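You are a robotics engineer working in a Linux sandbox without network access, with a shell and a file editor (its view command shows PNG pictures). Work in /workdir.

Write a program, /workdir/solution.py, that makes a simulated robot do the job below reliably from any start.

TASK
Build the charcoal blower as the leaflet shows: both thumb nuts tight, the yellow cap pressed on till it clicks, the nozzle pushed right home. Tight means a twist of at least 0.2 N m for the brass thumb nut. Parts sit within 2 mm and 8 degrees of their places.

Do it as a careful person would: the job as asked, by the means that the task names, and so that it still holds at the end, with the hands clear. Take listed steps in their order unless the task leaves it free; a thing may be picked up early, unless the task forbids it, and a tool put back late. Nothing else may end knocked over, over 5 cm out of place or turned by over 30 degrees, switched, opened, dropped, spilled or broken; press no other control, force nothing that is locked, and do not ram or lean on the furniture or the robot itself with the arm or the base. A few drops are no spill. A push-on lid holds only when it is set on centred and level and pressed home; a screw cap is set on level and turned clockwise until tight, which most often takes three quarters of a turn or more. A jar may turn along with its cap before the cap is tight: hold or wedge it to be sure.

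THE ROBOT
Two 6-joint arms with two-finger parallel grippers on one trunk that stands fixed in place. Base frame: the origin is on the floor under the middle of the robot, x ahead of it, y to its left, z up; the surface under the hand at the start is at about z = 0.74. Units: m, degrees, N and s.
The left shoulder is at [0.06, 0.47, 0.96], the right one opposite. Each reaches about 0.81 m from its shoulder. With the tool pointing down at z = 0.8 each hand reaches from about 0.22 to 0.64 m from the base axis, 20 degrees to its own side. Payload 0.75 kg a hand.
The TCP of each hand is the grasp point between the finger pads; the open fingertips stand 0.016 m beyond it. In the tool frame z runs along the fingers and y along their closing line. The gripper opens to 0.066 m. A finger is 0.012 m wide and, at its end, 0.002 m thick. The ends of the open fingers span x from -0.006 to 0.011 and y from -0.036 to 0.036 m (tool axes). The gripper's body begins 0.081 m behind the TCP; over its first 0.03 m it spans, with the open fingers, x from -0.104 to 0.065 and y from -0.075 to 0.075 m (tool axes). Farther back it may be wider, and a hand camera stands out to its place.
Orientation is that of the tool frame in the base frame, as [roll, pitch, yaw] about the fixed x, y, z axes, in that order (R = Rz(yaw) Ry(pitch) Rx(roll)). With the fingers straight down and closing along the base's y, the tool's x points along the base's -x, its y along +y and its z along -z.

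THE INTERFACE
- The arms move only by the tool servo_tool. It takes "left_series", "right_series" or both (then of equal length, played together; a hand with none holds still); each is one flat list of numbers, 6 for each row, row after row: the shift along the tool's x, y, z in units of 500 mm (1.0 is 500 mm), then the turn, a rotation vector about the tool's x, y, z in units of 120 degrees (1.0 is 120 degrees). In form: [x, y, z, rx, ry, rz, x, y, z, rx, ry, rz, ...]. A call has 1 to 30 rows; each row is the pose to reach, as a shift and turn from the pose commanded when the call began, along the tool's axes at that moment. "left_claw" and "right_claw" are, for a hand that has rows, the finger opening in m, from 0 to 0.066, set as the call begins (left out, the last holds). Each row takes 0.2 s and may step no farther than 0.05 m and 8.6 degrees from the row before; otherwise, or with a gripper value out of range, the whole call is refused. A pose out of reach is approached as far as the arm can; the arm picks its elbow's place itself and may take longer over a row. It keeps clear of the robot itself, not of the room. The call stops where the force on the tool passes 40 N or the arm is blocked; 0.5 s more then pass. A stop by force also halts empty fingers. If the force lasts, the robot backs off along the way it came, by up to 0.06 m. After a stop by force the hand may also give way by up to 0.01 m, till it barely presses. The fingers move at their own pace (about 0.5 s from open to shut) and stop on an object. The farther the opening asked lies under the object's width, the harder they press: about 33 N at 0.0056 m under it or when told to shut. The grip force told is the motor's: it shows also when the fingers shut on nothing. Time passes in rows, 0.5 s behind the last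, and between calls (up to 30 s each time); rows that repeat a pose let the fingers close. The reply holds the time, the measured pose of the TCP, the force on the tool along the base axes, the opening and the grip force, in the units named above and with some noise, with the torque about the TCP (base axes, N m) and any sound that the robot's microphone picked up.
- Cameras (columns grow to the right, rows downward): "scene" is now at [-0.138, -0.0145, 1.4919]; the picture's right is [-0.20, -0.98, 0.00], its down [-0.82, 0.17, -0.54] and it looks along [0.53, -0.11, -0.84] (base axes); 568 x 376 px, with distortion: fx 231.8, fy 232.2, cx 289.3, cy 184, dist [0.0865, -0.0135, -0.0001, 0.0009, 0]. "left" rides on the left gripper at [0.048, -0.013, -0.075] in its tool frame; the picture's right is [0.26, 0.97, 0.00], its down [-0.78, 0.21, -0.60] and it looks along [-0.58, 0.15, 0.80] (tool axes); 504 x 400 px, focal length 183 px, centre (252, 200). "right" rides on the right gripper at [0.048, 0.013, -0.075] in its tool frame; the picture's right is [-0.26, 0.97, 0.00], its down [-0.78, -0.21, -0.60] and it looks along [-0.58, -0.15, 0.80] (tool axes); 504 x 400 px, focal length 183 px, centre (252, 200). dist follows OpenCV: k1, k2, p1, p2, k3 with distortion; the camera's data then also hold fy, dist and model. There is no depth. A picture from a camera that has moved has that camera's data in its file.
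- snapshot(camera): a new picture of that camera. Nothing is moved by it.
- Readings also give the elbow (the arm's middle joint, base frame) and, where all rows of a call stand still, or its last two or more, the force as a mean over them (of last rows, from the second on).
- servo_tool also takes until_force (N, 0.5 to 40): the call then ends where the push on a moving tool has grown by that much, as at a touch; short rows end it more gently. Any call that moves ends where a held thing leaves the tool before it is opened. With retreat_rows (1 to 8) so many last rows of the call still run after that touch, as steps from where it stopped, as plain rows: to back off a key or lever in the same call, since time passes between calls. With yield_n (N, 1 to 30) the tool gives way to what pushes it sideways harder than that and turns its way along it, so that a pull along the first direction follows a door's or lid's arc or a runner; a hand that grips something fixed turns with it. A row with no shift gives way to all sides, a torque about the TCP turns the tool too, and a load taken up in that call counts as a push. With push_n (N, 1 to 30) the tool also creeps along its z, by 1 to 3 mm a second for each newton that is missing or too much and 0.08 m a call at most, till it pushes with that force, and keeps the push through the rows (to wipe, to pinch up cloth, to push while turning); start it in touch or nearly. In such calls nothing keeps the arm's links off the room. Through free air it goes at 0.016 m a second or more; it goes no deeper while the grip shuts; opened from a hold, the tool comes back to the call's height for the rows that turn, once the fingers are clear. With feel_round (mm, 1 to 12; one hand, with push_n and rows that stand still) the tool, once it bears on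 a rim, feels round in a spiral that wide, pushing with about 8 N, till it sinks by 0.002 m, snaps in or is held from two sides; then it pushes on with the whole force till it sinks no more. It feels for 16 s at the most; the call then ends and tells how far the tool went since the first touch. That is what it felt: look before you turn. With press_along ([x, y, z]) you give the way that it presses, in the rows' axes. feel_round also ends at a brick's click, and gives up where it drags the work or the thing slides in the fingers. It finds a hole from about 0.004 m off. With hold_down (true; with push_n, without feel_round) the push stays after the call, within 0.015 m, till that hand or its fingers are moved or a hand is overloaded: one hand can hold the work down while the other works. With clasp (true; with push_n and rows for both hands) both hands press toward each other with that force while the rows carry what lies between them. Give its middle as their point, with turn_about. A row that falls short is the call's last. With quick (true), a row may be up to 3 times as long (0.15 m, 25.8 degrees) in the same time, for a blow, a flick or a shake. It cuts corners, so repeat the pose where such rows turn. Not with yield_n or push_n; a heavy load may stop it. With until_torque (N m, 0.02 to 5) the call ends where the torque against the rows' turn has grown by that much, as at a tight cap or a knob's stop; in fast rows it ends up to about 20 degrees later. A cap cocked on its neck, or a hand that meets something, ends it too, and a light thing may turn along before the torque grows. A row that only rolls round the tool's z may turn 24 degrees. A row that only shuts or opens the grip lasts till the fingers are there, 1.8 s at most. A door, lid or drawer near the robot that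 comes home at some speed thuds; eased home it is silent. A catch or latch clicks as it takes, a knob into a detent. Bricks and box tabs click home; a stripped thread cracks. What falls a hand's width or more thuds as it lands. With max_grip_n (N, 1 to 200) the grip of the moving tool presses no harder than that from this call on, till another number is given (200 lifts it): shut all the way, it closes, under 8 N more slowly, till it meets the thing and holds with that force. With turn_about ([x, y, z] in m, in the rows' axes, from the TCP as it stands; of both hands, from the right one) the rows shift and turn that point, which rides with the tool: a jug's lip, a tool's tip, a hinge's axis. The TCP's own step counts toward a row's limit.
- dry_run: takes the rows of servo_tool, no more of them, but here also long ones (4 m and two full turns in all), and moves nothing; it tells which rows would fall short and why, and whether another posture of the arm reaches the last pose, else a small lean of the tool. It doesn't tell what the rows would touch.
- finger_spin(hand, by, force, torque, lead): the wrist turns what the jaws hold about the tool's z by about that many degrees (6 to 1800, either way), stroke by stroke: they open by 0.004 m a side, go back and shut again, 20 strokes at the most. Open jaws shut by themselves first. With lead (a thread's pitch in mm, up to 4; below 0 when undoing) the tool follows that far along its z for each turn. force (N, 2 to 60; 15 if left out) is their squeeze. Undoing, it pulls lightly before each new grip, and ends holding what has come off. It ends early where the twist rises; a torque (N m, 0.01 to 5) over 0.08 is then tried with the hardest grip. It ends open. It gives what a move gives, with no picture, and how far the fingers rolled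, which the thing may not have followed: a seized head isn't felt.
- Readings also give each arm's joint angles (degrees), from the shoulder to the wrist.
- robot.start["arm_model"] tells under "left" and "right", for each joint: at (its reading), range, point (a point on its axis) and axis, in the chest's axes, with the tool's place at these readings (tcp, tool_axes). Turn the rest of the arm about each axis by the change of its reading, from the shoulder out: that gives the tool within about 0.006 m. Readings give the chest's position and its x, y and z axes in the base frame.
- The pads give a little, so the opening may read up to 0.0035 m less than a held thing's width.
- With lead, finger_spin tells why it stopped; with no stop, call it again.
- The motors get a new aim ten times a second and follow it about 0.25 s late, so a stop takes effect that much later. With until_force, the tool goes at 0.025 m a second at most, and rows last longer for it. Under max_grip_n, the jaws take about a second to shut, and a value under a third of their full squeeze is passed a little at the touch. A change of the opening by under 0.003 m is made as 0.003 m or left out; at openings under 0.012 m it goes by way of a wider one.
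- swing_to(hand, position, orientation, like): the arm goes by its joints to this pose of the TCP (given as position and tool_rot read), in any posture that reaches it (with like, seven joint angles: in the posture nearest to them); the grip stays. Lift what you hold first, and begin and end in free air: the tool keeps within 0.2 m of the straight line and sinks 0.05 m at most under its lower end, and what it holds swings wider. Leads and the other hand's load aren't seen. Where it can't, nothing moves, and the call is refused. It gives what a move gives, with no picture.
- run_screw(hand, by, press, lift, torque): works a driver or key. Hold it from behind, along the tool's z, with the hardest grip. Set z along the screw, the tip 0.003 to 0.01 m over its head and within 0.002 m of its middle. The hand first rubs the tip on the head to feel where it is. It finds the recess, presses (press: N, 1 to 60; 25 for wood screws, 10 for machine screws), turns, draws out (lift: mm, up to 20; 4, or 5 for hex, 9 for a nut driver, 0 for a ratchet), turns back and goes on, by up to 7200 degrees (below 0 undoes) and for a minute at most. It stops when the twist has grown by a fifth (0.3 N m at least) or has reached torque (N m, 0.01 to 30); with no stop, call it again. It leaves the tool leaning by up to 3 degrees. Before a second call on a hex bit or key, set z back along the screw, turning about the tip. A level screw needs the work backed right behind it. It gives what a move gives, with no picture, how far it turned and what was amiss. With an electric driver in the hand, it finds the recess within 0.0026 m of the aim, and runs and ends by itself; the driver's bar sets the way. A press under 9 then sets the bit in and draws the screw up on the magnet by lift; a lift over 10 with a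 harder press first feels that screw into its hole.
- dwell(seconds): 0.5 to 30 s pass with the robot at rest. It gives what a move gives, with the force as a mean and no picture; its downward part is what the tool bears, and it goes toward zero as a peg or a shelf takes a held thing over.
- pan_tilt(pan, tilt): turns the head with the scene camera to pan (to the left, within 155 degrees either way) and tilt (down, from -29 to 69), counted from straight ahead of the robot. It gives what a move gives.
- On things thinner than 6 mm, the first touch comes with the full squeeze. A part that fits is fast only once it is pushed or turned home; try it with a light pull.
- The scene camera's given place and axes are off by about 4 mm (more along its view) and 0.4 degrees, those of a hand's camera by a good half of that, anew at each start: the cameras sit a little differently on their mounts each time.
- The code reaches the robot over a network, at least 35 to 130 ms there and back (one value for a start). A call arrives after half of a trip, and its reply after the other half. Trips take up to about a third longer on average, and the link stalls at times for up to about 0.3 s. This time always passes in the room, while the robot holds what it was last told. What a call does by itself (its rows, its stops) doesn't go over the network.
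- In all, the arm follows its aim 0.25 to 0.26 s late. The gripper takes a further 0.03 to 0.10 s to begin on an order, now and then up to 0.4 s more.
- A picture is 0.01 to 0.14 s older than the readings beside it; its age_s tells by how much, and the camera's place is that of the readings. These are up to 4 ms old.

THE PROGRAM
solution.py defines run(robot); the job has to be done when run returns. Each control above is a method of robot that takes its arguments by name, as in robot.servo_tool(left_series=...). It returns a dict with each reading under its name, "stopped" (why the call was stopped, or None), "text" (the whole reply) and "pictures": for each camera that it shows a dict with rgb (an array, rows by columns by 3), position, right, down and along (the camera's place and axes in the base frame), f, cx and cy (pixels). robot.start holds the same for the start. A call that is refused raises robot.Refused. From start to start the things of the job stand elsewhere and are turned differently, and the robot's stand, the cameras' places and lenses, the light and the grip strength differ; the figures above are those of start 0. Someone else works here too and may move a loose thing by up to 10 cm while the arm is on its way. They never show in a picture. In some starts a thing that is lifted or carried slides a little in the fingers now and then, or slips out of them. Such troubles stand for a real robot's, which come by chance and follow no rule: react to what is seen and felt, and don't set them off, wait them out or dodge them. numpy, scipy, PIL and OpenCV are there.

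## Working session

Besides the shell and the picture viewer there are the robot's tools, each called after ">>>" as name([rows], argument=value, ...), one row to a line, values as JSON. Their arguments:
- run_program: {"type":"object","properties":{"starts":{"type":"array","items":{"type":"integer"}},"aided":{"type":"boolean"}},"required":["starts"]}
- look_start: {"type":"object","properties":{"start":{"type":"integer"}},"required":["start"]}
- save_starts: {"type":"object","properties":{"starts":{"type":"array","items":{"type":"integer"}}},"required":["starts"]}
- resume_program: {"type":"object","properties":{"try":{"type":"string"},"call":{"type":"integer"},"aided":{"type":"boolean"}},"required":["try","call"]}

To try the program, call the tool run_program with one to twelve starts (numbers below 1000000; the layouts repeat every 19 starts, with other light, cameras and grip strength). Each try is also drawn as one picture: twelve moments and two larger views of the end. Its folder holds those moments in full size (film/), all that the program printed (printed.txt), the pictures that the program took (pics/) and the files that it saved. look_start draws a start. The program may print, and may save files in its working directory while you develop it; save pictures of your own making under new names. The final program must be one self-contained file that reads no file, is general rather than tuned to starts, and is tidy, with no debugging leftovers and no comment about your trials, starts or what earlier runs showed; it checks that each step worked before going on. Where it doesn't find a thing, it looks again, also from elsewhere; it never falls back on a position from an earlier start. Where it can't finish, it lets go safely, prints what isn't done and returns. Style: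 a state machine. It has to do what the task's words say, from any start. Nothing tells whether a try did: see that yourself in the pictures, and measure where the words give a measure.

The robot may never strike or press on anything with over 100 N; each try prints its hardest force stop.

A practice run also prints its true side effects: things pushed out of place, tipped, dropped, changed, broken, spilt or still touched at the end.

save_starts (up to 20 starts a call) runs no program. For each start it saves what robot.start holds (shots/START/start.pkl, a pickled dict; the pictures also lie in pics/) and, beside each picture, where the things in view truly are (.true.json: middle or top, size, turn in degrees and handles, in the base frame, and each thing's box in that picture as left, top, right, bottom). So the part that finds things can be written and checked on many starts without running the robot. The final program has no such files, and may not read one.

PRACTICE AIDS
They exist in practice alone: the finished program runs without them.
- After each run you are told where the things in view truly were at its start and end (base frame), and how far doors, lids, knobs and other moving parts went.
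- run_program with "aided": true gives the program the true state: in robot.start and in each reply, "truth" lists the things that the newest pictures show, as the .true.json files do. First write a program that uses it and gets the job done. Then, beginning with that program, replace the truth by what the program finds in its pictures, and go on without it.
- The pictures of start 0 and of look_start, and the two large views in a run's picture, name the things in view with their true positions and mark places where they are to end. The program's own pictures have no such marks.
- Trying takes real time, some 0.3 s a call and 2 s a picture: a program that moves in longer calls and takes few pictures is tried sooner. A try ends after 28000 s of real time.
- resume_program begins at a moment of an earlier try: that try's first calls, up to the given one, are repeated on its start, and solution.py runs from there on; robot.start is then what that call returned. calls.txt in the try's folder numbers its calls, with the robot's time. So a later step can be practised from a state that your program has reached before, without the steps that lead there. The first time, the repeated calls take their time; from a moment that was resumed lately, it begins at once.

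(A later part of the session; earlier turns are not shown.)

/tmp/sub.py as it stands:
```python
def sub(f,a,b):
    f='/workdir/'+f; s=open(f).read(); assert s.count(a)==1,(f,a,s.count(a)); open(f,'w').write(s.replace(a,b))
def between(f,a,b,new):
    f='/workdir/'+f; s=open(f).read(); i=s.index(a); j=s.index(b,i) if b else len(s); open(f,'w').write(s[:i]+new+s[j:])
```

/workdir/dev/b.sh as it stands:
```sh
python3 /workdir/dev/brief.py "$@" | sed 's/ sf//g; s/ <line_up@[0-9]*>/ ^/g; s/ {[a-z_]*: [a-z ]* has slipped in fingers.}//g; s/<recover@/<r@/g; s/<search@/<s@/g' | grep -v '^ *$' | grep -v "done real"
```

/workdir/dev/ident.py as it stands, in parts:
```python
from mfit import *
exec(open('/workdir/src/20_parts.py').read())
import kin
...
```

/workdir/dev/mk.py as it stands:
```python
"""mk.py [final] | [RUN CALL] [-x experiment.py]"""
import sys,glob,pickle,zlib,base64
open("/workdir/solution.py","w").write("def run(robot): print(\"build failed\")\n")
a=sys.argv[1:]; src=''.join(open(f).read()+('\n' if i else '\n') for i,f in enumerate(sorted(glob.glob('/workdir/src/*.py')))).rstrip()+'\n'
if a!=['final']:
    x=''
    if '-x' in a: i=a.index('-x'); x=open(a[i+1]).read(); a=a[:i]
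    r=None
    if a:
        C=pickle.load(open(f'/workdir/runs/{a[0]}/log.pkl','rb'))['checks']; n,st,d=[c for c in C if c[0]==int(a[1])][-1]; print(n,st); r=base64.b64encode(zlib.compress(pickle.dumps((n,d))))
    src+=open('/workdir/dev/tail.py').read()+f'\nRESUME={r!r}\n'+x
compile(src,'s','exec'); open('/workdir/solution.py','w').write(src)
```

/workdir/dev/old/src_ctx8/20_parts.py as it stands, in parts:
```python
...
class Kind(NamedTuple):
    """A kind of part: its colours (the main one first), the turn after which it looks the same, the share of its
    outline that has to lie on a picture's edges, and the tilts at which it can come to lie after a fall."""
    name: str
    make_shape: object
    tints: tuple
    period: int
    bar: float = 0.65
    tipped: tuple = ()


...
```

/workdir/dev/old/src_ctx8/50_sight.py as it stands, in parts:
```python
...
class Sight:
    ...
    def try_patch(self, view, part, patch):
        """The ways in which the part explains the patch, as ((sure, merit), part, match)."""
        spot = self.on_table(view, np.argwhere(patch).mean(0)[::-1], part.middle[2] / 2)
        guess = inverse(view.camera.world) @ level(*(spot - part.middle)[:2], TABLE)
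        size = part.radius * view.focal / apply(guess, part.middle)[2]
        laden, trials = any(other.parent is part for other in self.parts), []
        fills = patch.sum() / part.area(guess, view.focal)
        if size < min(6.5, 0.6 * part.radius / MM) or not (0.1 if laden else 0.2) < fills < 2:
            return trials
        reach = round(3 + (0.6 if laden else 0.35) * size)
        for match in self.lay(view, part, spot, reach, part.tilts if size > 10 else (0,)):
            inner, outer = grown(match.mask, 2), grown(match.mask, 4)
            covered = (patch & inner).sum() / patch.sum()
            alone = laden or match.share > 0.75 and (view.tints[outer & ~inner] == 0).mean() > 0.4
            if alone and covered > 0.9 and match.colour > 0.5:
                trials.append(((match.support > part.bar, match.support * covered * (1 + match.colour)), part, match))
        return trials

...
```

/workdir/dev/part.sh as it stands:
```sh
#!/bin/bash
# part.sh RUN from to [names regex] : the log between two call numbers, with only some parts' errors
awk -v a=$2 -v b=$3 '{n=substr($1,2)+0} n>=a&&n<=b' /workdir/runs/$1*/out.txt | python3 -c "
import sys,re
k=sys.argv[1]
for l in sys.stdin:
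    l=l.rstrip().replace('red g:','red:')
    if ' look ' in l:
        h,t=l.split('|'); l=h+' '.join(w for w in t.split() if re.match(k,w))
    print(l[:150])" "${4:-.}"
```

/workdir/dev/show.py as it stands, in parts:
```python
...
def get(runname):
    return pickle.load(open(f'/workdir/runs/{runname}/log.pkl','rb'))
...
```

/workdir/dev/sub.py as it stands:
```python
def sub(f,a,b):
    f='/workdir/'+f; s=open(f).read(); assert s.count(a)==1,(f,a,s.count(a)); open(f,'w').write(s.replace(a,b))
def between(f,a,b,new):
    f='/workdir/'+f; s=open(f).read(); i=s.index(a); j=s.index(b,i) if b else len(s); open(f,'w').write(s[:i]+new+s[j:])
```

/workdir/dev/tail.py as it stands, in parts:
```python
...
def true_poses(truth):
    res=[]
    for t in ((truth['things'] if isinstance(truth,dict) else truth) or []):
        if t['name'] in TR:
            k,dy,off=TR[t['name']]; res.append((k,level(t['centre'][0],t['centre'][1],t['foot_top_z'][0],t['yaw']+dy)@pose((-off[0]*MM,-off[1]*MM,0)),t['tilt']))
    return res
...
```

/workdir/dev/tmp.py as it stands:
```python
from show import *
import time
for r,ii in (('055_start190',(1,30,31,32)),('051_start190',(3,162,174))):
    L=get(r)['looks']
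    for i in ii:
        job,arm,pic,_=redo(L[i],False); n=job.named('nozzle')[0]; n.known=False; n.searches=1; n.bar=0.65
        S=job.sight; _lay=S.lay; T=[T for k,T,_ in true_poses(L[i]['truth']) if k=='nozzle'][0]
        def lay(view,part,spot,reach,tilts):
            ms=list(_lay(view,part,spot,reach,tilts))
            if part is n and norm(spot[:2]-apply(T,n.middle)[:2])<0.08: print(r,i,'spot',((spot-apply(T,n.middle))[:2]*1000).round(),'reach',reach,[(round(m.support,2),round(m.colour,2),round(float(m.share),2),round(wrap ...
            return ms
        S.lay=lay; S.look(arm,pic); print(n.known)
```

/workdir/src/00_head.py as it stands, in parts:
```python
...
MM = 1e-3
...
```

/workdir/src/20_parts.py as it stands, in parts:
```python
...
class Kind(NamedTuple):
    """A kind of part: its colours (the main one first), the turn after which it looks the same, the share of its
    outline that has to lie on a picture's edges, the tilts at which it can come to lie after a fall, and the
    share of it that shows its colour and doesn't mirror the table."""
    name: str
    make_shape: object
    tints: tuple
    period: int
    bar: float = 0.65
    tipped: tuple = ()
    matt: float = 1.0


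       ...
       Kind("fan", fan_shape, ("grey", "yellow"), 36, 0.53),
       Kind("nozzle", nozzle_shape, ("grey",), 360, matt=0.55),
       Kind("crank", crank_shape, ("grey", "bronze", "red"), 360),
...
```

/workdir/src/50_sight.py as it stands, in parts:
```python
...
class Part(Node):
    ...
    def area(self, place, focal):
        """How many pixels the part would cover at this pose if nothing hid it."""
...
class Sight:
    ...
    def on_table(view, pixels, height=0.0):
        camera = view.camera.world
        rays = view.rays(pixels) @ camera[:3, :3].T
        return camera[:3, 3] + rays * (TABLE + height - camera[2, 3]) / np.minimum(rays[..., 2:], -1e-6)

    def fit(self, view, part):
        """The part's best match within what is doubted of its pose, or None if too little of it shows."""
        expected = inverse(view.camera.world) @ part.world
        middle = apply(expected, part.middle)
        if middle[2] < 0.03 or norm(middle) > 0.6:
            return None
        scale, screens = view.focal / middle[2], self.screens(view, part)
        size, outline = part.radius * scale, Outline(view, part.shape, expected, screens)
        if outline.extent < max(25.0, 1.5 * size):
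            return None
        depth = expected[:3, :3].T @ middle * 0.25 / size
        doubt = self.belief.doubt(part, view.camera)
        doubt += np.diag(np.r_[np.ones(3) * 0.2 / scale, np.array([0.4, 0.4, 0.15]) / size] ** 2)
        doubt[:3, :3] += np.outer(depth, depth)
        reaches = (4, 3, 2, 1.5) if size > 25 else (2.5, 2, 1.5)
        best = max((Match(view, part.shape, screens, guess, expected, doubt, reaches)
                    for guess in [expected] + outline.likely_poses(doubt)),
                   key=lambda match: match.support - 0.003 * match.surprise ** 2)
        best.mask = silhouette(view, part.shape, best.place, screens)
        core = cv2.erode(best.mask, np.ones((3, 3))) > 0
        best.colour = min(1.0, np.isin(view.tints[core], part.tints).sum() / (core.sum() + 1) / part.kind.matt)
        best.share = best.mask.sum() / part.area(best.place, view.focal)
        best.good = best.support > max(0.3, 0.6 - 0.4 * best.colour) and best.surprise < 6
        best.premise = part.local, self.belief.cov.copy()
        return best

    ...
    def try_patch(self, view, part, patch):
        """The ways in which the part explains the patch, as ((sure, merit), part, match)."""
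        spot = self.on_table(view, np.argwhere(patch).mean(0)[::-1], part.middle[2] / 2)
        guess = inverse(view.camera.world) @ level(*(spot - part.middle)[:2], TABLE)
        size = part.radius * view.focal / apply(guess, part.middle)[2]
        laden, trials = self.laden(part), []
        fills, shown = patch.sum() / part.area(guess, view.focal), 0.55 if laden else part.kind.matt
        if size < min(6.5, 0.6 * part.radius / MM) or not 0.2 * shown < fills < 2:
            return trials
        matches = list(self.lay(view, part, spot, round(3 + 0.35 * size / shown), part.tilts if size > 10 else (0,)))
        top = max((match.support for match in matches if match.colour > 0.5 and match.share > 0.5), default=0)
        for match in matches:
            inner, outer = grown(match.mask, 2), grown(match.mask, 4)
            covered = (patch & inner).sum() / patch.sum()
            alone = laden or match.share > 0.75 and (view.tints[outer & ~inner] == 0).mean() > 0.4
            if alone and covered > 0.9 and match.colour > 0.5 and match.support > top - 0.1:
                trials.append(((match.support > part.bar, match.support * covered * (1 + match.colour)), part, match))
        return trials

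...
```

```bash
cd /workdir && PYTHONPATH=/tmp python3 - <<'E'
from sub import *
f='src/20_parts.py'
sub(f,'''outline that has to lie on a picture's edges, the tilts at which it can come to lie after a fall, and the
    share of it that shows its colour and doesn't mirror the table."""''',
'''outline that has to lie on a picture's edges, and the tilts at which it can come to lie after a fall.
    A shiny part shows its colour on top only; its sides mirror the table."""''')
sub(f,'''    matt: float = 1.0
''','''    shiny: bool = False
''')
sub(f,'matt=0.55)','shiny=True)')
f='src/50_sight.py'
sub(f,'''        best.colour = min(1.0, np.isin(view.tints[core], part.tints).sum() / (core.sum() + 1) / part.kind.matt)
''','''        coloured = np.isin(view.tints[core], part.tints).sum() / (core.sum() + 1)
        best.colour = min(1.0, coloured / 0.55) if part.kind.shiny else coloured
''')
sub(f,'''        spot = self.on_table(view, np.argwhere(patch).mean(0)[::-1], part.middle[2] / 2)
''','''        spot = self.on_table(view, np.argwhere(patch).mean(0)[::-1], part.middle[2] * (1.6 if part.kind.shiny else 0.5))
''')
sub(f,'''        fills, shown = patch.sum() / part.area(guess, view.focal), 0.55 if laden else part.kind.matt
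        if size < min(6.5, 0.6 * part.radius / MM) or not 0.2 * shown < fills < 2:
            return trials
        matches = list(self.lay(view, part, spot, round(3 + 0.35 * size / shown), part.tilts if size > 10 else (0,)))
''','''        fills = patch.sum() / part.area(guess, view.focal)
        if size < min(6.5, 0.6 * part.radius / MM) or not (0.1 if laden or part.kind.shiny else 0.2) < fills < 2:
            return trials
        reach = round(3 + (0.6 if laden else 0.35) * size)
        matches = list(self.lay(view, part, spot, reach, part.tilts if size > 10 else (0,)))
''')
E
cd dev; python3 tmp.py | sed 's/np.float64//g; s/array//g'; time python3 t_begin.py 051 050
```

```text
055_start190 1 spot [6. 3.] reach 20 [(0.7, 1.0, 0.99, 1, ([3., 6.])), (0.55, (0.83), 0.99, -180, ([ 5., 45.])), (0.42, 1.0, 0.95, -84, ([ 46., -44.]))]
True
055_start190 30 spot [12. 11.] reach 19 [(0.71, (0.71), 1.0, 0, ([3., 6.])), (0.41, (0.41), 1.0, -89, ([-5., 35.])), (0.34, 1.0, 0.98, 173, ([104.,  13.]))]
True
055_start190 31 spot [11. 12.] reach 23 [(0.7, (0.82), 1.0, 0, ([4., 6.])), (0.32, 1.0, 0.94, -88, ([56., 51.])), (0.31, 1.0, 0.94, 168, ([82., 78.]))]
True
055_start190 32 spot [14.  6.] reach 12 [(0.64, (0.92), 0.98, 0, ([4., 6.])), (0.47, 1.0, 0.98, 99, ([ 31., -50.])), (0.44, 1.0, 0.99, -170, ([101.,  36.]))]
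False
051_start190 3 spot [8. 7.] reach 16 [(0.72, (0.93), 1.0, 1, ([3., 5.])), (0.54, (0.67), 0.96, 168, ([ 63., -44.])), (0.35, 1.0, 0.99, 94, ([35., -9.]))]
True
051_start190 162 spot [10.  7.] reach 20 [(0.67, (0.8), 1.0, -1, ([4., 5.])), (0.35, (0.45), 0.99, -91, ([-11.,  31.])), (0.49, (0.56), 0.98, 180, ([-2., 44.]))]
True
051_start190 174 spot [11.  7.] reach 13 [(0.69, (0.9), 0.99, 0, ([5., 6.])), (0.39, 1.0, 0.98, 170, ([42., 11.])), (0.32, 1.0, 0.98, 92, ([ 37., -10.]))]
True
185 caseyaw [0] {'r': 2, 'l': 9} worst 5 missing [] was [] waist [0.2, 0.3]
186 caseyaw [0] {'r': 1, 'l': 3} worst 3 missing [] was [] waist [0.5, 0.0]
187 caseyaw [0] {'l': 3, 'r': 10} worst 8 missing [] was [] waist [0.0, 0.3]
188 caseyaw [0] {'r': 2, 'l': 10} worst 5 missing [] was [] waist [0.3, -0.5]
189 caseyaw [0] {'r': 3, 'l': 10} worst 6 missing [] was [] waist [-0.4, -1.1]
190 caseyaw [1] {'r': 2, 'l': 11} worst 6 missing ['nozzle'] was ['nozzle'] waist [0.0, 0.5]
191 caseyaw [0] {'l': 0, 'r': 4} worst 5 missing [] was [] waist [0.4, 1.2]
192 caseyaw [0] {'r': 2, 'l': 9} worst 6 missing [] was [] waist [-1.1, -0.4]
193 caseyaw [1] {'r': 5, 'l': 11} worst 13 missing ['red gear', 'nut'] was ['red gear', 'nut'] waist [-0.2, 1.0]
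194 caseyaw [0] {'r': 4, 'l': 11} worst 3 missing [] was [] waist [0.3, 0.4]
195 caseyaw [0] {'l': 0, 'r': 3} worst 3 missing [] was [] waist [0.1, -0.2]
196 caseyaw [-1] {'r': 4, 'l': 11} worst 9 missing [] was [] waist [-0.3, 0.8]
173 caseyaw [0] {'r': 2, 'l': 10} worst 8 missing [] was [] waist [-1.2, -0.4]
174 caseyaw [0] {'r': 5, 'l': 11} worst 4 missing ['plate'] was ['plate'] waist [-0.7, 0.4]
175 caseyaw [0] {'r': 2, 'l': 9} worst 5 missing [] was [] waist [0.2, 0.3]
176 caseyaw [0] {'l': 3, 'r': 11} worst 3 missing [] was [] waist [0.0, -0.2]
177 caseyaw [-1] {'l': 2, 'r': 4} worst 8 missing [] was ['bush'] waist [-0.5, 0.8]
178 caseyaw [1] {'r': 3, 'l': 10} worst 15 missing [] was [] waist [1.3, 0.6]
179 caseyaw [0] {'l': 0, 'r': 2} worst 11 missing [] was ['nozzle'] waist [1.7, -0.0]
180 caseyaw [1] {'r': 4, 'l': 10} worst 7 missing [] was [] waist [-0.2, -1.3]
181 caseyaw [1] {'r': 1, 'l': 3} worst 15 missing [] was [] waist [1.0, -1.0]
182 caseyaw [0] {'l': 0, 'r': 1} worst 6 missing [] was [] waist [-0.2, -0.5]
183 caseyaw [0] {'l': 0, 'r': 1} worst 7 missing [] was [] waist [0.2, -0.2]
184 caseyaw [0] {'l': 0, 'r': 3} worst 7 missing [] was [] waist [-0.4, 1.0]
real	4m46.650s
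user	9m20.694s
sys	0m2.227s
```

```bash
cd /workdir && python3 dev/mk.py
```

```text
(no output)
```

>>> run_program(starts=[198,199,200,201,202,203,204,205,206,207,208,209], aided=true)

```text
start 198: the program ran to its end; ended at 1175 s after 775 calls; force stops 0; side effects: none; picture: runs/056_start198/film.png
truly, at the start (base frame, m): bronze bush middle [0.686, -0.231, 0.745], turned -90.0 degrees; fan wheel middle [0.437, 0.357, 0.761], turned 96.0 degrees; blower side plate middle [0.62, 0.309, 0.765], turned -16.0 degrees; cream double gear middle [0.482, -0.067, 0.75], turned -157.0 degrees; red crank gear middle [0.465, -0.26, 0.75], turned -109.0 degrees; blower crank middle [0.302, -0.008, 0.761], turned -19.0 degrees; blower nozzle middle [0.587, -0.135, 0.757], turned -121.0 degrees; brass thumb nut middle [0.382, 0.184, 0.747], turned -30.0 degrees; brass thumb nut middle [0.45, 0.111, 0.747], turned -69.0 degrees; yellow crank cap middle [0.407, 0.039, 0.747], turned 88.0 degrees; blue blower case middle [0.587, 0.105, 0.77], turned -90.0 degrees
truly, at the end (base frame, m): fan wheel middle [0.295, -0.006, 0.776], turned 55.0 degrees; blower side plate middle [0.289, -0.014, 0.805], turned -88.0 degrees; cream double gear middle [0.293, 0.028, 0.797], turned -88.0 degrees; red crank gear middle [0.327, 0.008, 0.809], turned 3.0 degrees; blower crank middle [0.328, -0.017, 0.829], turned -87.0 degrees; blower nozzle middle [0.258, -0.137, 0.758], turned -88.0 degrees; brass thumb nut middle [0.333, -0.067, 0.791], turned -4.0 degrees; brass thumb nut middle [0.234, 0.033, 0.791], turned -150.0 degrees; yellow crank cap middle [0.327, 0.008, 0.828], turned 44.0 degrees; blue faucet lever middle [0.478, 0.652, 0.746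], turned -140.0 degrees; blue gland nut middle [0.46, 0.74, 0.748], turned -90.0 degrees

start 199: the program ran to its end; ended at 1232 s after 826 calls; force stops 0; side effects: none; picture: runs/056_start199/film.png
truly, at the start (base frame, m): bronze bush middle [0.433, -0.078, 0.745], turned 11.0 degrees; fan wheel middle [0.33, 0.324, 0.761], turned -176.0 degrees; blower side plate middle [0.573, 0.332, 0.765], turned -73.0 degrees; cream double gear middle [0.563, -0.252, 0.75], turned 105.0 degrees; red crank gear middle [0.372, 0.028, 0.75], turned -98.0 degrees; blower crank middle [0.59, -0.06, 0.761], turned 23.0 degrees; blower nozzle middle [0.464, -0.18, 0.757], turned 113.0 degrees; brass thumb nut middle [0.445, 0.203, 0.747], turned -41.0 degrees; brass thumb nut middle [0.37, 0.21, 0.747], turned 68.0 degrees; yellow crank cap middle [0.419, 0.118, 0.747], turned 86.0 degrees; blue blower case middle [0.587, 0.105, 0.77], turned -90.0 degrees
truly, at the end (base frame, m): fan wheel middle [0.306, -0.016, 0.776], turned 164.0 degrees; blower side plate middle [0.3, -0.024, 0.805], turned -89.0 degrees; cream double gear middle [0.305, 0.017, 0.797], turned 91.0 degrees; red crank gear middle [0.338, -0.003, 0.809], turned -88.0 degrees; blower crank middle [0.338, -0.028, 0.829], turned -89.0 degrees; blower nozzle middle [0.268, -0.146, 0.758], turned -89.0 degrees; brass thumb nut middle [0.343, -0.078, 0.791], turned -26.0 degrees; brass thumb nut middle [0.246, 0.024, 0.791], turned -41.0 degrees; yellow crank cap middle [0.338, -0.003, 0.828], turned 42.0 degrees; blue faucet lever middle [0.478, 0.652, 0.746], turned -140.0 degrees; brass spindle middle [0.57, 0.66, 0.766], turned -90.0 degrees; blue gland nut middle [0.46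, 0.74, 0.748], turned -90.0 degrees

start 200: the program ran to its end; ended at 1186 s after 718 calls; force stops 0; side effects: none; picture: runs/056_start200/film.png
truly, at the start (base frame, m): bronze bush middle [0.449, 0.227, 0.745], turned 169.0 degrees; fan wheel middle [0.358, 0.256, 0.761], turned 83.0 degrees; blower side plate middle [0.581, 0.224, 0.765], turned 70.0 degrees; cream double gear middle [0.366, -0.127, 0.75], turned 84.0 degrees; red crank gear middle [0.399, -0.215, 0.75], turned 44.0 degrees; blower crank middle [0.45, -0.02, 0.761], turned 74.0 degrees; blower nozzle middle [0.584, -0.233, 0.757], turned 59.0 degrees; brass thumb nut middle [0.447, 0.058, 0.747], turned 59.0 degrees; brass thumb nut middle [0.454, 0.141, 0.747], turned 29.0 degrees; yellow crank cap middle [0.462, -0.115, 0.747], turned 91.0 degrees; blue blower case middle [0.587, -0.045, 0.77], turned -90.0 degrees
truly, at the end (base frame, m): fan wheel middle [0.289, -0.006, 0.776], turned 55.0 degrees; blower side plate middle [0.283, -0.014, 0.805], turned -88.0 degrees; cream double gear middle [0.288, 0.028, 0.797], turned 92.0 degrees; red crank gear middle [0.321, 0.009, 0.809], turned 93.0 degrees; blower crank middle [0.322, -0.017, 0.829], turned -87.0 degrees; blower nozzle middle [0.253, -0.137, 0.758], turned -88.0 degrees; brass thumb nut middle [0.328, -0.067, 0.791], turned -27.0 degrees; brass thumb nut middle [0.229, 0.033, 0.791], turned 72.0 degrees; yellow crank cap middle [0.321, 0.009, 0.828], turned 139.0 degrees; blue faucet lever middle [0.478, 0.502, 0.746], turned -140.0 degrees; blue gland nut middle [0.46, 0.59, 0.748], turned -90.0 degrees; brass spindle middle [0.57, 0.51, 0.766], turned -90.0 degrees; black seat ring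 middle [0.55, 0.58, 0.745], turned -90.0 degrees

start 201: the program ran to its end; ended at 1249 s after 826 calls; force stops 0; side effects: none; picture: runs/056_start201/film.png
truly, at the start (base frame, m): bronze bush middle [0.454, 0.012, 0.745], turned -171.0 degrees; fan wheel middle [0.389, 0.229, 0.761], turned -60.0 degrees; blower side plate middle [0.571, 0.379, 0.765], turned 83.0 degrees; cream double gear middle [0.564, -0.094, 0.75], turned -149.0 degrees; red crank gear middle [0.45, -0.338, 0.75], turned -49.0 degrees; blower crank middle [0.401, -0.215, 0.761], turned 98.0 degrees; blower nozzle middle [0.628, -0.244, 0.757], turned 50.0 degrees; brass thumb nut middle [0.504, 0.212, 0.747], turned 158.0 degrees; brass thumb nut middle [0.476, 0.075, 0.747], turned -87.0 degrees; yellow crank cap middle [0.46, 0.121, 0.747], turned -23.0 degrees; blue blower case middle [0.587, 0.055, 0.77], turned -90.0 degrees
truly, at the end (base frame, m): fan wheel middle [0.303, -0.017, 0.776], turned -86.0 degrees; blower side plate middle [0.297, -0.025, 0.805], turned -86.0 degrees; cream double gear middle [0.3, 0.017, 0.797], turned -86.0 degrees; red crank gear middle [0.334, -0.001, 0.809], turned 4.0 degrees; blower crank middle [0.336, -0.026, 0.829], turned -86.0 degrees; blower nozzle middle [0.273, -0.149, 0.758], turned -86.0 degrees; brass thumb nut middle [0.241, 0.02, 0.791], turned 83.0 degrees; brass thumb nut middle [0.345, -0.076, 0.791], turned -84.0 degrees; yellow crank cap middle [0.334, -0.001, 0.828], turned -65.0 degrees; blue faucet lever middle [0.478, 0.602, 0.746], turned -140.0 degrees; blue gland nut middle [0.46, 0.69, 0.748], turned -90.0 degrees; brass spindle middle [0.57, 0.61, 0.766], turned -90.0 degrees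; black seat ring middle [0.55, 0.68, 0.745], turned -90.0 degrees

start 202: the program ran to its end; ended at 1116 s after 719 calls; force stops 0; side effects: none; picture: runs/056_start202/film.png
truly, at the start (base frame, m): bronze bush middle [0.413, -0.135, 0.745], turned 35.0 degrees; fan wheel middle [0.417, 0.247, 0.761], turned -106.0 degrees; blower side plate middle [0.622, 0.321, 0.765], turned -50.0 degrees; cream double gear middle [0.363, 0.053, 0.75], turned 92.0 degrees; red crank gear middle [0.506, -0.313, 0.75], turned -161.0 degrees; blower crank middle [0.602, -0.173, 0.761], turned -55.0 degrees; blower nozzle middle [0.651, -0.353, 0.757], turned 3.0 degrees; brass thumb nut middle [0.432, 0.128, 0.747], turned -100.0 degrees; brass thumb nut middle [0.461, -0.053, 0.747], turned -132.0 degrees; yellow crank cap middle [0.51, -0.139, 0.747], turned 93.0 degrees; blue blower case middle [0.587, 0.005, 0.77], turned -90.0 degrees
truly, at the end (base frame, m): fan wheel middle [0.303, -0.002, 0.776], turned -154.0 degrees; blower side plate middle [0.298, -0.011, 0.805], turned -82.0 degrees; cream double gear middle [0.299, 0.031, 0.797], turned 97.0 degrees; red crank gear middle [0.333, 0.016, 0.809], turned -82.0 degrees; blower crank middle [0.337, -0.009, 0.829], turned -82.0 degrees; blower nozzle middle [0.282, -0.136, 0.758], turned -82.0 degrees; brass thumb nut middle [0.239, 0.03, 0.791], turned -156.0 degrees; brass thumb nut middle [0.348, -0.058, 0.792], turned -153.0 degrees; yellow crank cap middle [0.333, 0.016, 0.828], turned 160.0 degrees; blue faucet lever middle [0.478, 0.552, 0.746], turned -140.0 degrees; blue gland nut middle [0.46, 0.64, 0.748], turned -90.0 degrees; brass spindle middle [0.57, 0.56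, 0.766], turned -90.0 degrees

start 203: the program ran to its end; ended at 691 s after 431 calls; force stops 0; side effects: none; picture: runs/056_start203/film.png
truly, at the start (base frame, m): bronze bush middle [0.461, -0.238, 0.745], turned -63.0 degrees; fan wheel middle [0.39, 0.351, 0.761], turned -63.0 degrees; blower side plate middle [0.58, 0.332, 0.765], turned 83.0 degrees; cream double gear middle [0.463, 0.098, 0.75], turned 178.0 degrees; red crank gear middle [0.466, -0.165, 0.75], turned 110.0 degrees; blower crank middle [0.586, -0.276, 0.761], turned 98.0 degrees; blower nozzle middle [0.594, -0.125, 0.757], turned -141.0 degrees; brass thumb nut middle [0.434, 0.182, 0.747], turned -58.0 degrees; brass thumb nut middle [0.492, 0.223, 0.747], turned -24.0 degrees; yellow crank cap middle [0.377, -0.045, 0.747], turned 175.0 degrees; blue blower case middle [0.587, 0.055, 0.77], turned -90.0 degrees
truly, at the end (base frame, m): fan wheel middle [0.316, 0.013, 0.776], turned -118.0 degrees; blower side plate middle [0.311, 0.005, 0.805], turned -84.0 degrees; cream double gear middle [0.354, 0.144, 0.75], turned 178.0 degrees; red crank gear middle [0.466, -0.165, 0.75], turned 110.0 degrees; blower crank middle [0.586, -0.276, 0.761], turned 98.0 degrees; blower nozzle middle [0.594, -0.125, 0.757], turned -141.0 degrees; brass thumb nut middle [0.386, -0.037, 0.747], turned 105.0 degrees; brass thumb nut middle [0.253, 0.047, 0.791], turned -102.0 degrees; yellow crank cap middle [0.376, -0.153, 0.747], turned 175.0 degrees; blue faucet lever middle [0.478, 0.602, 0.746], turned -140.0 degrees; blue gland nut middle [0.46, 0.69, 0.748], turned -90.0 degrees; black seat ring middle [0.55, 0.68, 0.745], turned -90.0 degrees

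start 204: the program ran to its end; ended at 1303 s after 820 calls; force stops 0; side effects: none; picture: runs/056_start204/film.png
truly, at the start (base frame, m): bronze bush middle [0.361, 0.112, 0.745], turned 92.0 degrees; fan wheel middle [0.32, 0.214, 0.761], turned -133.0 degrees; blower side plate middle [0.592, 0.31, 0.765], turned -18.0 degrees; cream double gear middle [0.522, -0.368, 0.75], turned 94.0 degrees; red crank gear middle [0.287, -0.112, 0.75], turned 175.0 degrees; blower crank middle [0.766, -0.278, 0.761], turned 7.0 degrees; blower nozzle middle [0.65, -0.293, 0.757], turned 127.0 degrees; brass thumb nut middle [0.412, 0.011, 0.747], turned 41.0 degrees; brass thumb nut middle [0.324, 0.017, 0.747], turned -146.0 degrees; yellow crank cap middle [0.434, -0.104, 0.747], turned -103.0 degrees; blue blower case middle [0.587, -0.045, 0.77], turned -90.0 degrees
truly, at the end (base frame, m): fan wheel middle [0.303, -0.01, 0.776], turned -165.0 degrees; blower side plate middle [0.297, -0.018, 0.805], turned -93.0 degrees; cream double gear middle [0.305, 0.024, 0.797], turned -92.0 degrees; red crank gear middle [0.336, 0.002, 0.809], turned 175.0 degrees; blower crank middle [0.334, -0.023, 0.829], turned -95.0 degrees; blower nozzle middle [0.257, -0.138, 0.758], turned -93.0 degrees; brass thumb nut middle [0.246, 0.033, 0.791], turned -19.0 degrees; brass thumb nut middle [0.337, -0.074, 0.791], turned 98.0 degrees; yellow crank cap middle [0.337, 0.002, 0.828], turned -61.0 degrees; blue faucet lever middle [0.478, 0.502, 0.746], turned -140.0 degrees; blue gland nut middle [0.46, 0.59, 0.748], turned -90.0 degrees; brass spindle middle [0.57, 0.51, 0.766], turned -90.0 degrees; black seat ring middle [0.55, 0.58, 0.745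], turned -90.0 degrees

start 205: the program ran to its end; ended at 1339 s after 896 calls; force stops 0; side effects: none; picture: runs/056_start205/film.png
truly, at the start (base frame, m): bronze bush middle [0.476, -0.293, 0.745], turned -140.0 degrees; fan wheel middle [0.504, 0.239, 0.761], turned -146.0 degrees; blower side plate middle [0.668, 0.257, 0.765], turned 8.0 degrees; cream double gear middle [0.358, -0.229, 0.75], turned -92.0 degrees; red crank gear middle [0.318, -0.11, 0.75], turned 113.0 degrees; blower crank middle [0.538, -0.372, 0.761], turned -131.0 degrees; blower nozzle middle [0.623, -0.227, 0.757], turned -110.0 degrees; brass thumb nut middle [0.408, 0.079, 0.747], turned 116.0 degrees; brass thumb nut middle [0.525, 0.105, 0.747], turned -169.0 degrees; yellow crank cap middle [0.45, -0.033, 0.747], turned 148.0 degrees; blue blower case middle [0.587, -0.045, 0.77], turned -90.0 degrees
truly, at the end (base frame, m): fan wheel middle [0.306, -0.005, 0.776], turned 163.0 degrees; blower side plate middle [0.301, -0.013, 0.805], turned -89.0 degrees; cream double gear middle [0.306, 0.029, 0.797], turned -91.0 degrees; red crank gear middle [0.339, 0.009, 0.809], turned -177.0 degrees; blower crank middle [0.34, -0.016, 0.829], turned -86.0 degrees; blower nozzle middle [0.269, -0.136, 0.758], turned -89.0 degrees; brass thumb nut middle [0.344, -0.066, 0.791], turned 137.0 degrees; brass thumb nut middle [0.246, 0.035, 0.791], turned 64.0 degrees; yellow crank cap middle [0.339, 0.009, 0.828], turned 150.0 degrees; blue faucet lever middle [0.478, 0.502, 0.746], turned -140.0 degrees; blue gland nut middle [0.46, 0.59, 0.748], turned -90.0 degrees; brass spindle middle [0.57, 0.51, 0.766], turned -90.0 degrees; black seat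 ring middle [0.55, 0.58, 0.745], turned -90.0 degrees

start 206: the program ran to its end; ended at 1167 s after 764 calls; force stops 0; side effects: none; picture: runs/056_start206/film.png
truly, at the start (base frame, m): bronze bush middle [0.469, 0.099, 0.745], turned 71.0 degrees; fan wheel middle [0.459, 0.257, 0.761], turned 83.0 degrees; blower side plate middle [0.642, 0.231, 0.765], turned -99.0 degrees; cream double gear middle [0.443, -0.259, 0.75], turned -172.0 degrees; red crank gear middle [0.432, -0.01, 0.75], turned 122.0 degrees; blower crank middle [0.487, -0.115, 0.761], turned -45.0 degrees; blower nozzle middle [0.567, -0.271, 0.757], turned -131.0 degrees; brass thumb nut middle [0.403, 0.116, 0.747], turned -62.0 degrees; brass thumb nut middle [0.299, 0.11, 0.747], turned 66.0 degrees; yellow crank cap middle [0.357, 0.015, 0.747], turned -7.0 degrees; blue blower case middle [0.587, 0.055, 0.77], turned -90.0 degrees
truly, at the end (base frame, m): fan wheel middle [0.296, -0.004, 0.776], turned 16.0 degrees; blower side plate middle [0.29, -0.012, 0.805], turned -92.0 degrees; cream double gear middle [0.297, 0.029, 0.797], turned -93.0 degrees; red crank gear middle [0.329, 0.007, 0.809], turned 178.0 degrees; blower crank middle [0.328, -0.017, 0.829], turned -92.0 degrees; blower nozzle middle [0.251, -0.132, 0.758], turned -92.0 degrees; brass thumb nut middle [0.238, 0.039, 0.791], turned -103.0 degrees; brass thumb nut middle [0.33, -0.068, 0.791], turned -39.0 degrees; yellow crank cap middle [0.329, 0.007, 0.828], turned -41.0 degrees; blue faucet lever middle [0.478, 0.602, 0.746], turned -140.0 degrees; blue gland nut middle [0.46, 0.69, 0.748], turned -90.0 degrees; brass spindle middle [0.57, 0.61, 0.766], turned -90.0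 degrees; black seat ring middle [0.55, 0.68, 0.745], turned -90.0 degrees

start 207: the program ran to its end; ended at 1287 s after 862 calls; force stops 0; side effects: none; picture: runs/056_start207/film.png
truly, at the start (base frame, m): bronze bush middle [0.499, -0.38, 0.745], turned 30.0 degrees; fan wheel middle [0.334, 0.09, 0.761], turned 74.0 degrees; blower side plate middle [0.603, 0.322, 0.765], turned 140.0 degrees; cream double gear middle [0.458, -0.103, 0.75], turned -3.0 degrees; red crank gear middle [0.297, -0.234, 0.75], turned -73.0 degrees; blower crank middle [0.589, -0.253, 0.761], turned -146.0 degrees; blower nozzle middle [0.584, -0.356, 0.757], turned 94.0 degrees; brass thumb nut middle [0.595, 0.157, 0.747], turned -9.0 degrees; brass thumb nut middle [0.437, 0.07, 0.747], turned -22.0 degrees; yellow crank cap middle [0.395, -0.092, 0.747], turned -176.0 degrees; blue blower case middle [0.587, -0.045, 0.77], turned -90.0 degrees
truly, at the end (base frame, m): fan wheel middle [0.292, -0.01, 0.776], turned 61.0 degrees; blower side plate middle [0.286, -0.019, 0.805], turned -85.0 degrees; cream double gear middle [0.288, 0.023, 0.797], turned 96.0 degrees; red crank gear middle [0.323, 0.006, 0.809], turned 6.0 degrees; blower crank middle [0.325, -0.018, 0.829], turned -84.0 degrees; blower nozzle middle [0.265, -0.143, 0.758], turned -84.0 degrees; brass thumb nut middle [0.229, 0.025, 0.791], turned -107.0 degrees; brass thumb nut middle [0.334, -0.068, 0.791], turned -177.0 degrees; yellow crank cap middle [0.322, 0.006, 0.828], turned -125.0 degrees; blue faucet lever middle [0.478, 0.502, 0.746], turned -140.0 degrees; blue gland nut middle [0.46, 0.59, 0.748], turned -90.0 degrees; brass spindle middle [0.57, 0.51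, 0.766], turned -90.0 degrees; black seat ring middle [0.55, 0.58, 0.745], turned -90.0 degrees

start 208: the program ran to its end; ended at 1301 s after 897 calls; force stops 0; side effects: none; picture: runs/056_start208/film.png
truly, at the start (base frame, m): bronze bush middle [0.545, -0.389, 0.745], turned 66.0 degrees; fan wheel middle [0.505, 0.241, 0.761], turned -65.0 degrees; blower side plate middle [0.709, 0.245, 0.765], turned 73.0 degrees; cream double gear middle [0.587, -0.281, 0.75], turned 91.0 degrees; red crank gear middle [0.413, -0.194, 0.75], turned -59.0 degrees; blower crank middle [0.415, 0.007, 0.761], turned 81.0 degrees; blower nozzle middle [0.532, -0.215, 0.757], turned -179.0 degrees; brass thumb nut middle [0.447, 0.143, 0.747], turned -107.0 degrees; brass thumb nut middle [0.463, -0.077, 0.747], turned 32.0 degrees; yellow crank cap middle [0.313, -0.032, 0.747], turned -158.0 degrees; blue blower case middle [0.587, -0.045, 0.77], turned -90.0 degrees
truly, at the end (base frame, m): fan wheel middle [0.299, -0.003, 0.776], turned -125.0 degrees; blower side plate middle [0.293, -0.011, 0.805], turned -91.0 degrees; cream double gear middle [0.299, 0.031, 0.797], turned -90.0 degrees; red crank gear middle [0.331, 0.01, 0.809], turned 0.0 degrees; blower crank middle [0.332, -0.015, 0.829], turned -90.0 degrees; blower nozzle middle [0.258, -0.133, 0.758], turned -90.0 degrees; brass thumb nut middle [0.239, 0.038, 0.791], turned -176.0 degrees; brass thumb nut middle [0.335, -0.065, 0.792], turned -71.0 degrees; yellow crank cap middle [0.331, 0.01, 0.828], turned -172.0 degrees; blue faucet lever middle [0.478, 0.502, 0.746], turned -140.0 degrees; blue gland nut middle [0.46, 0.59, 0.748], turned -90.0 degrees; brass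 spindle middle [0.57, 0.51, 0.766], turned -90.0 degrees; black seat ring middle [0.55, 0.58, 0.745], turned -90.0 degrees

start 209: the program ran to its end; ended at 1161 s after 779 calls; force stops 0; side effects: none; picture: runs/056_start209/film.png
truly, at the start (base frame, m): bronze bush middle [0.462, -0.37, 0.745], turned -42.0 degrees; fan wheel middle [0.338, 0.226, 0.761], turned 71.0 degrees; blower side plate middle [0.589, 0.18, 0.765], turned -90.0 degrees; cream double gear middle [0.379, -0.292, 0.75], turned 47.0 degrees; red crank gear middle [0.595, -0.232, 0.75], turned -54.0 degrees; blower crank middle [0.375, -0.184, 0.761], turned -137.0 degrees; blower nozzle middle [0.686, -0.202, 0.757], turned -80.0 degrees; brass thumb nut middle [0.389, 0.078, 0.747], turned -101.0 degrees; brass thumb nut middle [0.443, 0.112, 0.747], turned -70.0 degrees; yellow crank cap middle [0.445, -0.021, 0.747], turned 111.0 degrees; blue blower case middle [0.587, -0.045, 0.77], turned -90.0 degrees
truly, at the end (base frame, m): fan wheel middle [0.301, -0.007, 0.776], turned 50.0 degrees; blower side plate middle [0.294, -0.014, 0.805], turned -93.0 degrees; cream double gear middle [0.302, 0.027, 0.797], turned -93.0 degrees; red crank gear middle [0.333, 0.006, 0.809], turned 87.0 degrees; blower crank middle [0.332, -0.019, 0.829], turned -93.0 degrees; blower nozzle middle [0.254, -0.135, 0.758], turned -93.0 degrees; brass thumb nut middle [0.334, -0.071, 0.791], turned -87.0 degrees; brass thumb nut middle [0.244, 0.037, 0.791], turned -141.0 degrees; yellow crank cap middle [0.333, 0.006, 0.828], turned 153.0 degrees; blue faucet lever middle [0.478, 0.502, 0.746], turned -140.0 degrees; blue gland nut middle [0.46, 0.59, 0.748],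 turned -90.0 degrees; brass spindle middle [0.57, 0.51, 0.766], turned -90.0 degrees; black seat ring middle [0.55, 0.58, 0.745], turned -90.0 degrees
```

```bash
cd /workdir; bash dev/b.sh 056; cd dev; python3 ends.py 056; python3 nuts2.py 056 | tail -30
```

```text
056_start198 <s@2> <s@36> cran~ cap~ nut~ crea~ case~ bush bush fan plat nut tq nut nut ^ tq crea red ^ cran cap SNAP nozz BUILT 
056_start199 <s@2> red~ cap~ case~ {draw_case: left arm can't get there.} <r@80> bush fan ^ plat ^ nut nut LEFT <r@340> nut nut tq crea ^ red ^ ^ {enter: red gear doesn't go on.} <r@590> red ^ cran cran cap SNAP nozz ^ BUILT 
056_start200 <s@2> crea~ {clear_way: cream gear lies elsewhere.} <r@38> crea~ nut~ cran~ cap~ case~ bush fan plat nut tq nut nut ^ tq crea red cran cap SNAP nozz nozz BUILT 
056_start201 <s@2> bush~ cap~ nut~ case~ bush ^ fan plat nut ^ tq nut nut ^ ^ tq crea crea red cran cap ^ SNAP nozz nozz ^ BUILT 
056_start202 <s@2> crea~ nut~ case~ bush fan ^ plat nut ^ tq nut tq crea red cran cran cap ^ SNAP nozz nozz ^ BUILT 
056_start203 <s@2> cap~ crea~ case~ bush fan ^ plat nut tq nut {screw: fingers missed nut.} <r@399> {check: nut isn't in its place.} <r@408> <s@411> {fetch: nut can't be got at.} <r@423> {fetch: nut can't be got at.} <r@426> {fetch: nut can't be got at.} <r@429> 
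   [431] >> Not done: the nut, the cream gear, the red gear, the crank, the cap, the nozzle.
056_start204 <s@2> red~ nut~ nut~ cap~ case~ bush fan plat ^ ^ nut tq nut nut tq crea red cran cran ^ ^ cap ^ SNAP nozz nozz BUILT 
056_start205 <s@2> red~ cap~ case~ bush fan ^ plat plat nut tq nut nut tq crea ^ ^ red cran ^ ^ {enter: crank doesn't go on.} <r@685> cran ^ cap ^ SNAP nozz LEFT <r@820> nozz ^ BUILT 
056_start206 <s@2> cap~ nut~ red~ bush~ case~ bush ^ fan ^ plat plat nut tq nut nut tq crea red cran cap SNAP nozz BUILT 
056_start207 <s@2> red~ fan~ cap~ nut~ -nut {clear_way: nut doesn't show where it was.} <r@100> <s@103> nut~ crea~ case~ bush fan LEFT <r@206> fan plat ^ ^ nut nut tq nut nut ^ tq crea red cran cap SNAP nozz {fetch: nozzle lies elsewhere.} <r@814> nozz BUILT 
056_start208 <s@2> cap~ cran~ nut~ LEFT <r@89> nut~ case~ bush fan plat plat nut ^ tq nut ^ ^ {enter: nut doesn't go on.} <r@538> nut tq crea red cran cap ^ SNAP nozz BUILT 
056_start209 <s@2> <s@34> cap~ case~ bush fan plat plat nut ^ tq nut nut tq crea red ^ cran ^ ^ cap SNAP nozz nozz BUILT 
198 [-0.4 -0.6] yaw 0.3 tilt 3 res 0.6 z 0.758
199 [ 0.9 -0. ] yaw 0.4 tilt 3 res 0.7 z 0.758
200 [-0.4 -0.7] yaw 0.1 tilt 3 res 0.4 z 0.758
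201 [ 0.5 -0.6] yaw -0.2 tilt 3 res 0.8 z 0.758
202 [ 0.7 -0.6] yaw 0.0 tilt 3 res 0.7 z 0.758
203 [312.7 126.7] yaw -28.5 tilt 0 res 146.9 z 0.757
204 [-0.  -0.7] yaw -0.3 tilt 3 res 0.6 z 0.758
205 [ 0.4 -1.3] yaw 0.0 tilt 3 res 0.6 z 0.758
206 [0.4 0. ] yaw 0.3 tilt 3 res 0.9 z 0.758
207 [ 1.  -0.5] yaw 0.5 tilt 3 res 0.9 z 0.758
208 [ 0.3 -1.1] yaw 0.3 tilt 3 res 0.7 z 0.758
209 [ 0.2 -1.4] yaw -0.1 tilt 3 res 0.7 z 0.758
198 l full stroke 249 | last stroke: hand 25 nut 225 | tighten 2
198 r full stroke 250 | last stroke: hand 164 nut 161 | tighten 30
199 l full stroke 249 | last stroke: hand 0 nut 248 | tighten 17
199 r full stroke 251 | last stroke: hand 163 nut 158 | tighten 30
200 l full stroke 250 | last stroke: hand 45 nut 208 | tighten 0
200 r full stroke 250 | last stroke: hand 191 nut 181 | tighten 30
201 l full stroke 248 | last stroke: hand 33 nut 203 | tighten 8
201 r full stroke 248 | last stroke: hand 184 nut 185 | tighten 11
202 l full stroke 250 | last stroke: hand 26 nut 209 | tighten 10
202 r full stroke 248 | last stroke: hand 194 nut 179 | tighten 9
203 l full stroke 247 | last stroke: hand 47 nut 204 | tighten 10
204 l full stroke 244 | last stroke: hand 31 nut 206 | tighten 11
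204 r full stroke 250 | last stroke: hand 184 nut 180 | tighten 30
205 l full stroke 249 | last stroke: hand 43 nut 199 | tighten 9 2
205 r full stroke 247 | last stroke: hand 210 nut 178 | tighten 18
206 l full stroke 248 | last stroke: hand 39 nut 203 | tighten 10
206 r full stroke 247 | last stroke: hand 186 nut 175 | tighten 18
207 l full stroke 250 | last stroke: hand 26 nut 214 | tighten 13
207 r full stroke 249 | last stroke: hand 228 nut 228 | tighten 24
208 l full stroke 250 | last stroke: hand 40 nut 206 | tighten 3 4 1
208 r full stroke 247 | last stroke: hand 221 nut 224 | tighten 22
209 l full stroke 247 | last stroke: hand 47 nut 204 | tighten 11
209 r full stroke 250 | last stroke: hand 243 nut 244 | tighten 6
```

```bash
cd /workdir && bash dev/part.sh 056_start203 365 431 'nut|case|plate'; cd dev; python3 - <<'E'
from show import *
D=get('056_start203'); L=D['looks']
for i,l in enumerate(L):
    if l['n']>370:
        print(i,l['n'],l['state'],[((T[:3,3]*1000).round().tolist(),tl) for k,T,tl in true_poses(l['truth']) if k in('nut','case')])
for c in D['calls']:
    if 385<=c[0]<=402: print(c[0],c[1],c[2],c[3].get('right_position'),c[3].get('right_tool_rot'),c[3].get('right_finger_gap'),c[3].get('stopped'),c[3].get('heard'))
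E
```

```text
[365] == line_up t=583
[367]  look 82 l case:-7,-9,0,1d plate:-7,-7,2,0d nut:-6,-8,1
[369]  look 83 l case:-7,-9,0,0d plate:-7,-8,2,0d nut:-7,-8,1,t2
[378]  look 84 l case:-7,-9,0,0d plate:-7,-8,2,-0d nut:-7,-8,2,t1
[379]  look 85 l case:-8,-9,0,0d plate:-7,-8,2,-0d nut:-7,-8,2,t1
[379]   off [-0.4 -0.3 16.5] yaw 0.0 tilt 0.4
[379] == enter t=600
[381]  look 86 l case:-8,-9,0,0d plate:-6,-9,2,-0d nut:-7,-8,1
[382]   off [0. 0. 7.] yaw -0.0 tilt 0.1
[382] == check t=607
[384]  look 87 l case:-7,-9,0,0d plate:-6,-9,2,-0d nut:-6,-8,1
[384]   off [ 0.1 -0.1  6.7] yaw -0.0 tilt 0.4
[384] == screw t=609
[389]  look 88 l case:-7,-8,0,0d plate:-6,-8,2,-0d nut:-6,-7,0
[397]  look 89 l case:-7,-8,0,0d plate:-6,-8,2,-0d
[399] >> Setback in screw: the fingers missed the nut.
[399]   off [ 0.3 -0.2  5.8] yaw 0.0 tilt 0.7
[399] == recover t=633
[402]  look 90 l case:-7,-8,1,0d plate:-6,-8,2,-0d
[402] == take_stock t=636
[402] == check t=636
[404]  look 91 l plate:-6,-8,2,-0d
[406]  look 92 l case:-7,-8,1,0d plate:-6,-8,2,-0d
[408]  look 93 l case:-7,-8,0,0d plate:-6,-8,2,-0d
[408] >> Setback in check: the nut isn't in its place.
[408]   off [ 0.3 -0.2  5.8] yaw 0.0 tilt 0.7
[408] == recover t=648
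[411]  look 94 l plate:-6,-8,2,-0d
[411] == take_stock t=652
[411] == search t=652
[415]  look 95 r case:-7,-8,0,0d plate:-6,-9,2,-0d
[417]  look 96 r 
[419]  look 97 r 
[421]  look 98 r 
[423]  look 99 r +nut nut:-6,-10,15,t180
[423] == take_stock t=678
[423] == fetch t=678
[423] >> Setback in fetch: the nut can't be got at.
[423] == recover t=678
[426]  look 100 r +nut nut:-6,-9,15,t180
[426] == take_stock t=682
[426] == fetch t=682
[426] >> Setback in fetch: the nut can't be got at.
[426] == recover t=682
[429]  look 101 r +nut nut:-6,-9,15,t180
[429] == take_stock t=686
[429] == fetch t=686
[429] >> Setback in fetch: the nut can't be got at.
[429] == recover t=686
[431] >> Not done: the nut, the cream gear, the red gear, the crank, the cap, the nozzle.
[431] done real 718 sim 691 looks 102
84 378 line_up [([360.0, -45.0, 799.0], 1), ([253.0, 47.0, 784.0], 0), ([317.0, 13.0, 740.0], 0)]
85 379 line_up [([360.0, -45.0, 799.0], 1), ([253.0, 47.0, 784.0], 0), ([317.0, 13.0, 740.0], 0)]
86 381 enter [([360.0, -45.0, 790.0], 0), ([253.0, 47.0, 784.0], 0), ([317.0, 13.0, 740.0], 0)]
87 384 check [([360.0, -45.0, 790.0], 0), ([253.0, 47.0, 784.0], 0), ([317.0, 13.0, 740.0], 0)]
88 389 screw [([360.0, -45.0, 790.0], 0), ([253.0, 47.0, 784.0], 0), ([317.0, 13.0, 740.0], 0)]
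89 397 screw [([386.0, -37.0, 740.0], 180), ([253.0, 47.0, 784.0], 0), ([317.0, 13.0, 740.0], 0)]
90 402 recover [([386.0, -37.0, 740.0], 180), ([253.0, 47.0, 784.0], 0), ([317.0, 13.0, 740.0], 0)]
91 404 check [([386.0, -37.0, 740.0], 180), ([253.0, 47.0, 784.0], 0), ([317.0, 13.0, 740.0], 0)]
92 406 check [([386.0, -37.0, 740.0], 180), ([253.0, 47.0, 784.0], 0), ([317.0, 13.0, 740.0], 0)]
93 408 check [([386.0, -37.0, 740.0], 180), ([253.0, 47.0, 784.0], 0), ([317.0, 13.0, 740.0], 0)]
94 411 recover [([386.0, -37.0, 740.0], 180), ([253.0, 47.0, 784.0], 0), ([317.0, 13.0, 740.0], 0)]
95 415 search [([386.0, -37.0, 740.0], 180), ([253.0, 47.0, 784.0], 0), ([317.0, 13.0, 740.0], 0)]
96 417 search [([386.0, -37.0, 740.0], 180), ([253.0, 47.0, 784.0], 0), ([317.0, 13.0, 740.0], 0)]
97 419 search [([386.0, -37.0, 740.0], 180), ([253.0, 47.0, 784.0], 0), ([317.0, 13.0, 740.0], 0)]
98 421 search [([386.0, -37.0, 740.0], 180), ([253.0, 47.0, 784.0], 0), ([317.0, 13.0, 740.0], 0)]
99 423 search [([386.0, -37.0, 740.0], 180), ([253.0, 47.0, 784.0], 0), ([317.0, 13.0, 740.0], 0)]
100 426 recover [([386.0, -37.0, 740.0], 180), ([253.0, 47.0, 784.0], 0), ([317.0, 13.0, 740.0], 0)]
101 429 recover [([386.0, -37.0, 740.0], 180), ([253.0, 47.0, 784.0], 0), ([317.0, 13.0, 740.0], 0)]
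385 servo_tool {'left_claw': 0.0394} [0.3447, -0.4609, 0.9669] [178.1, 0.7, -177.6] 0.066 None None
386 servo_tool {} [0.3447, -0.4609, 0.9669] [178.1, 0.7, -177.6] 0.066 None None
387 swing_to {'hand': 'left', 'position': [0.36105583360138305, -0.05364365383420123, 0.8261913178676112], 'orientation': [-177.03271014516648, -2.916537397425198, -142.9465949536343]} [0.3447, -0.4609, 0.9669] [178.1, 0.7, -177.6] 0.066 None None
388 servo_tool {'until_torque': 0.3} [0.3447, -0.4609, 0.9669] [178.1, 0.7, -177.6] 0.066 None None
390 servo_tool {} [0.3447, -0.4609, 0.9669] [178.1, 0.7, -177.6] 0.066 None None
391 servo_tool {} [0.3447, -0.4609, 0.9669] [178.1, 0.7, -177.6] 0.066 None None
392 servo_tool {'left_claw': 0.0} [0.3447, -0.4609, 0.9669] [178.1, 0.7, -177.6] 0.066 None None
393 servo_tool {'until_torque': 0.15} [0.3447, -0.4609, 0.9669] [178.1, 0.7, -177.6] 0.066 None None
394 servo_tool {'left_claw': 0.0394} [0.3447, -0.4609, 0.9669] [178.1, 0.7, -177.6] 0.066 None None
395 swing_to {'hand': 'left', 'position': [0.3591357772048742, -0.053289125092975, 0.8407492422648779], 'orientation': [174.9152548297167, -0.3097833188694235, -4.1552226419875415]} [0.3447, -0.4609, 0.9669] [178.1, 0.7, -177.6] 0.066 None None
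396 servo_tool {'until_torque': 0.3} [0.3447, -0.4609, 0.9669] [178.1, 0.7, -177.6] 0.066 None None
398 servo_tool {} [0.3447, -0.4609, 0.9669] [178.1, 0.7, -177.6] 0.066 None None
399 servo_tool {'left_claw': 0.0} [0.3447, -0.4609, 0.9669] [178.1, 0.7, -177.6] 0.066 None None
400 servo_tool {'left_claw': 0.0173} [0.3447, -0.4609, 0.9669] [178.1, 0.7, -177.6] 0.066 None None
401 servo_tool {} [0.3447, -0.4609, 0.9669] [178.1, 0.7, -177.6] 0.066 None None
```

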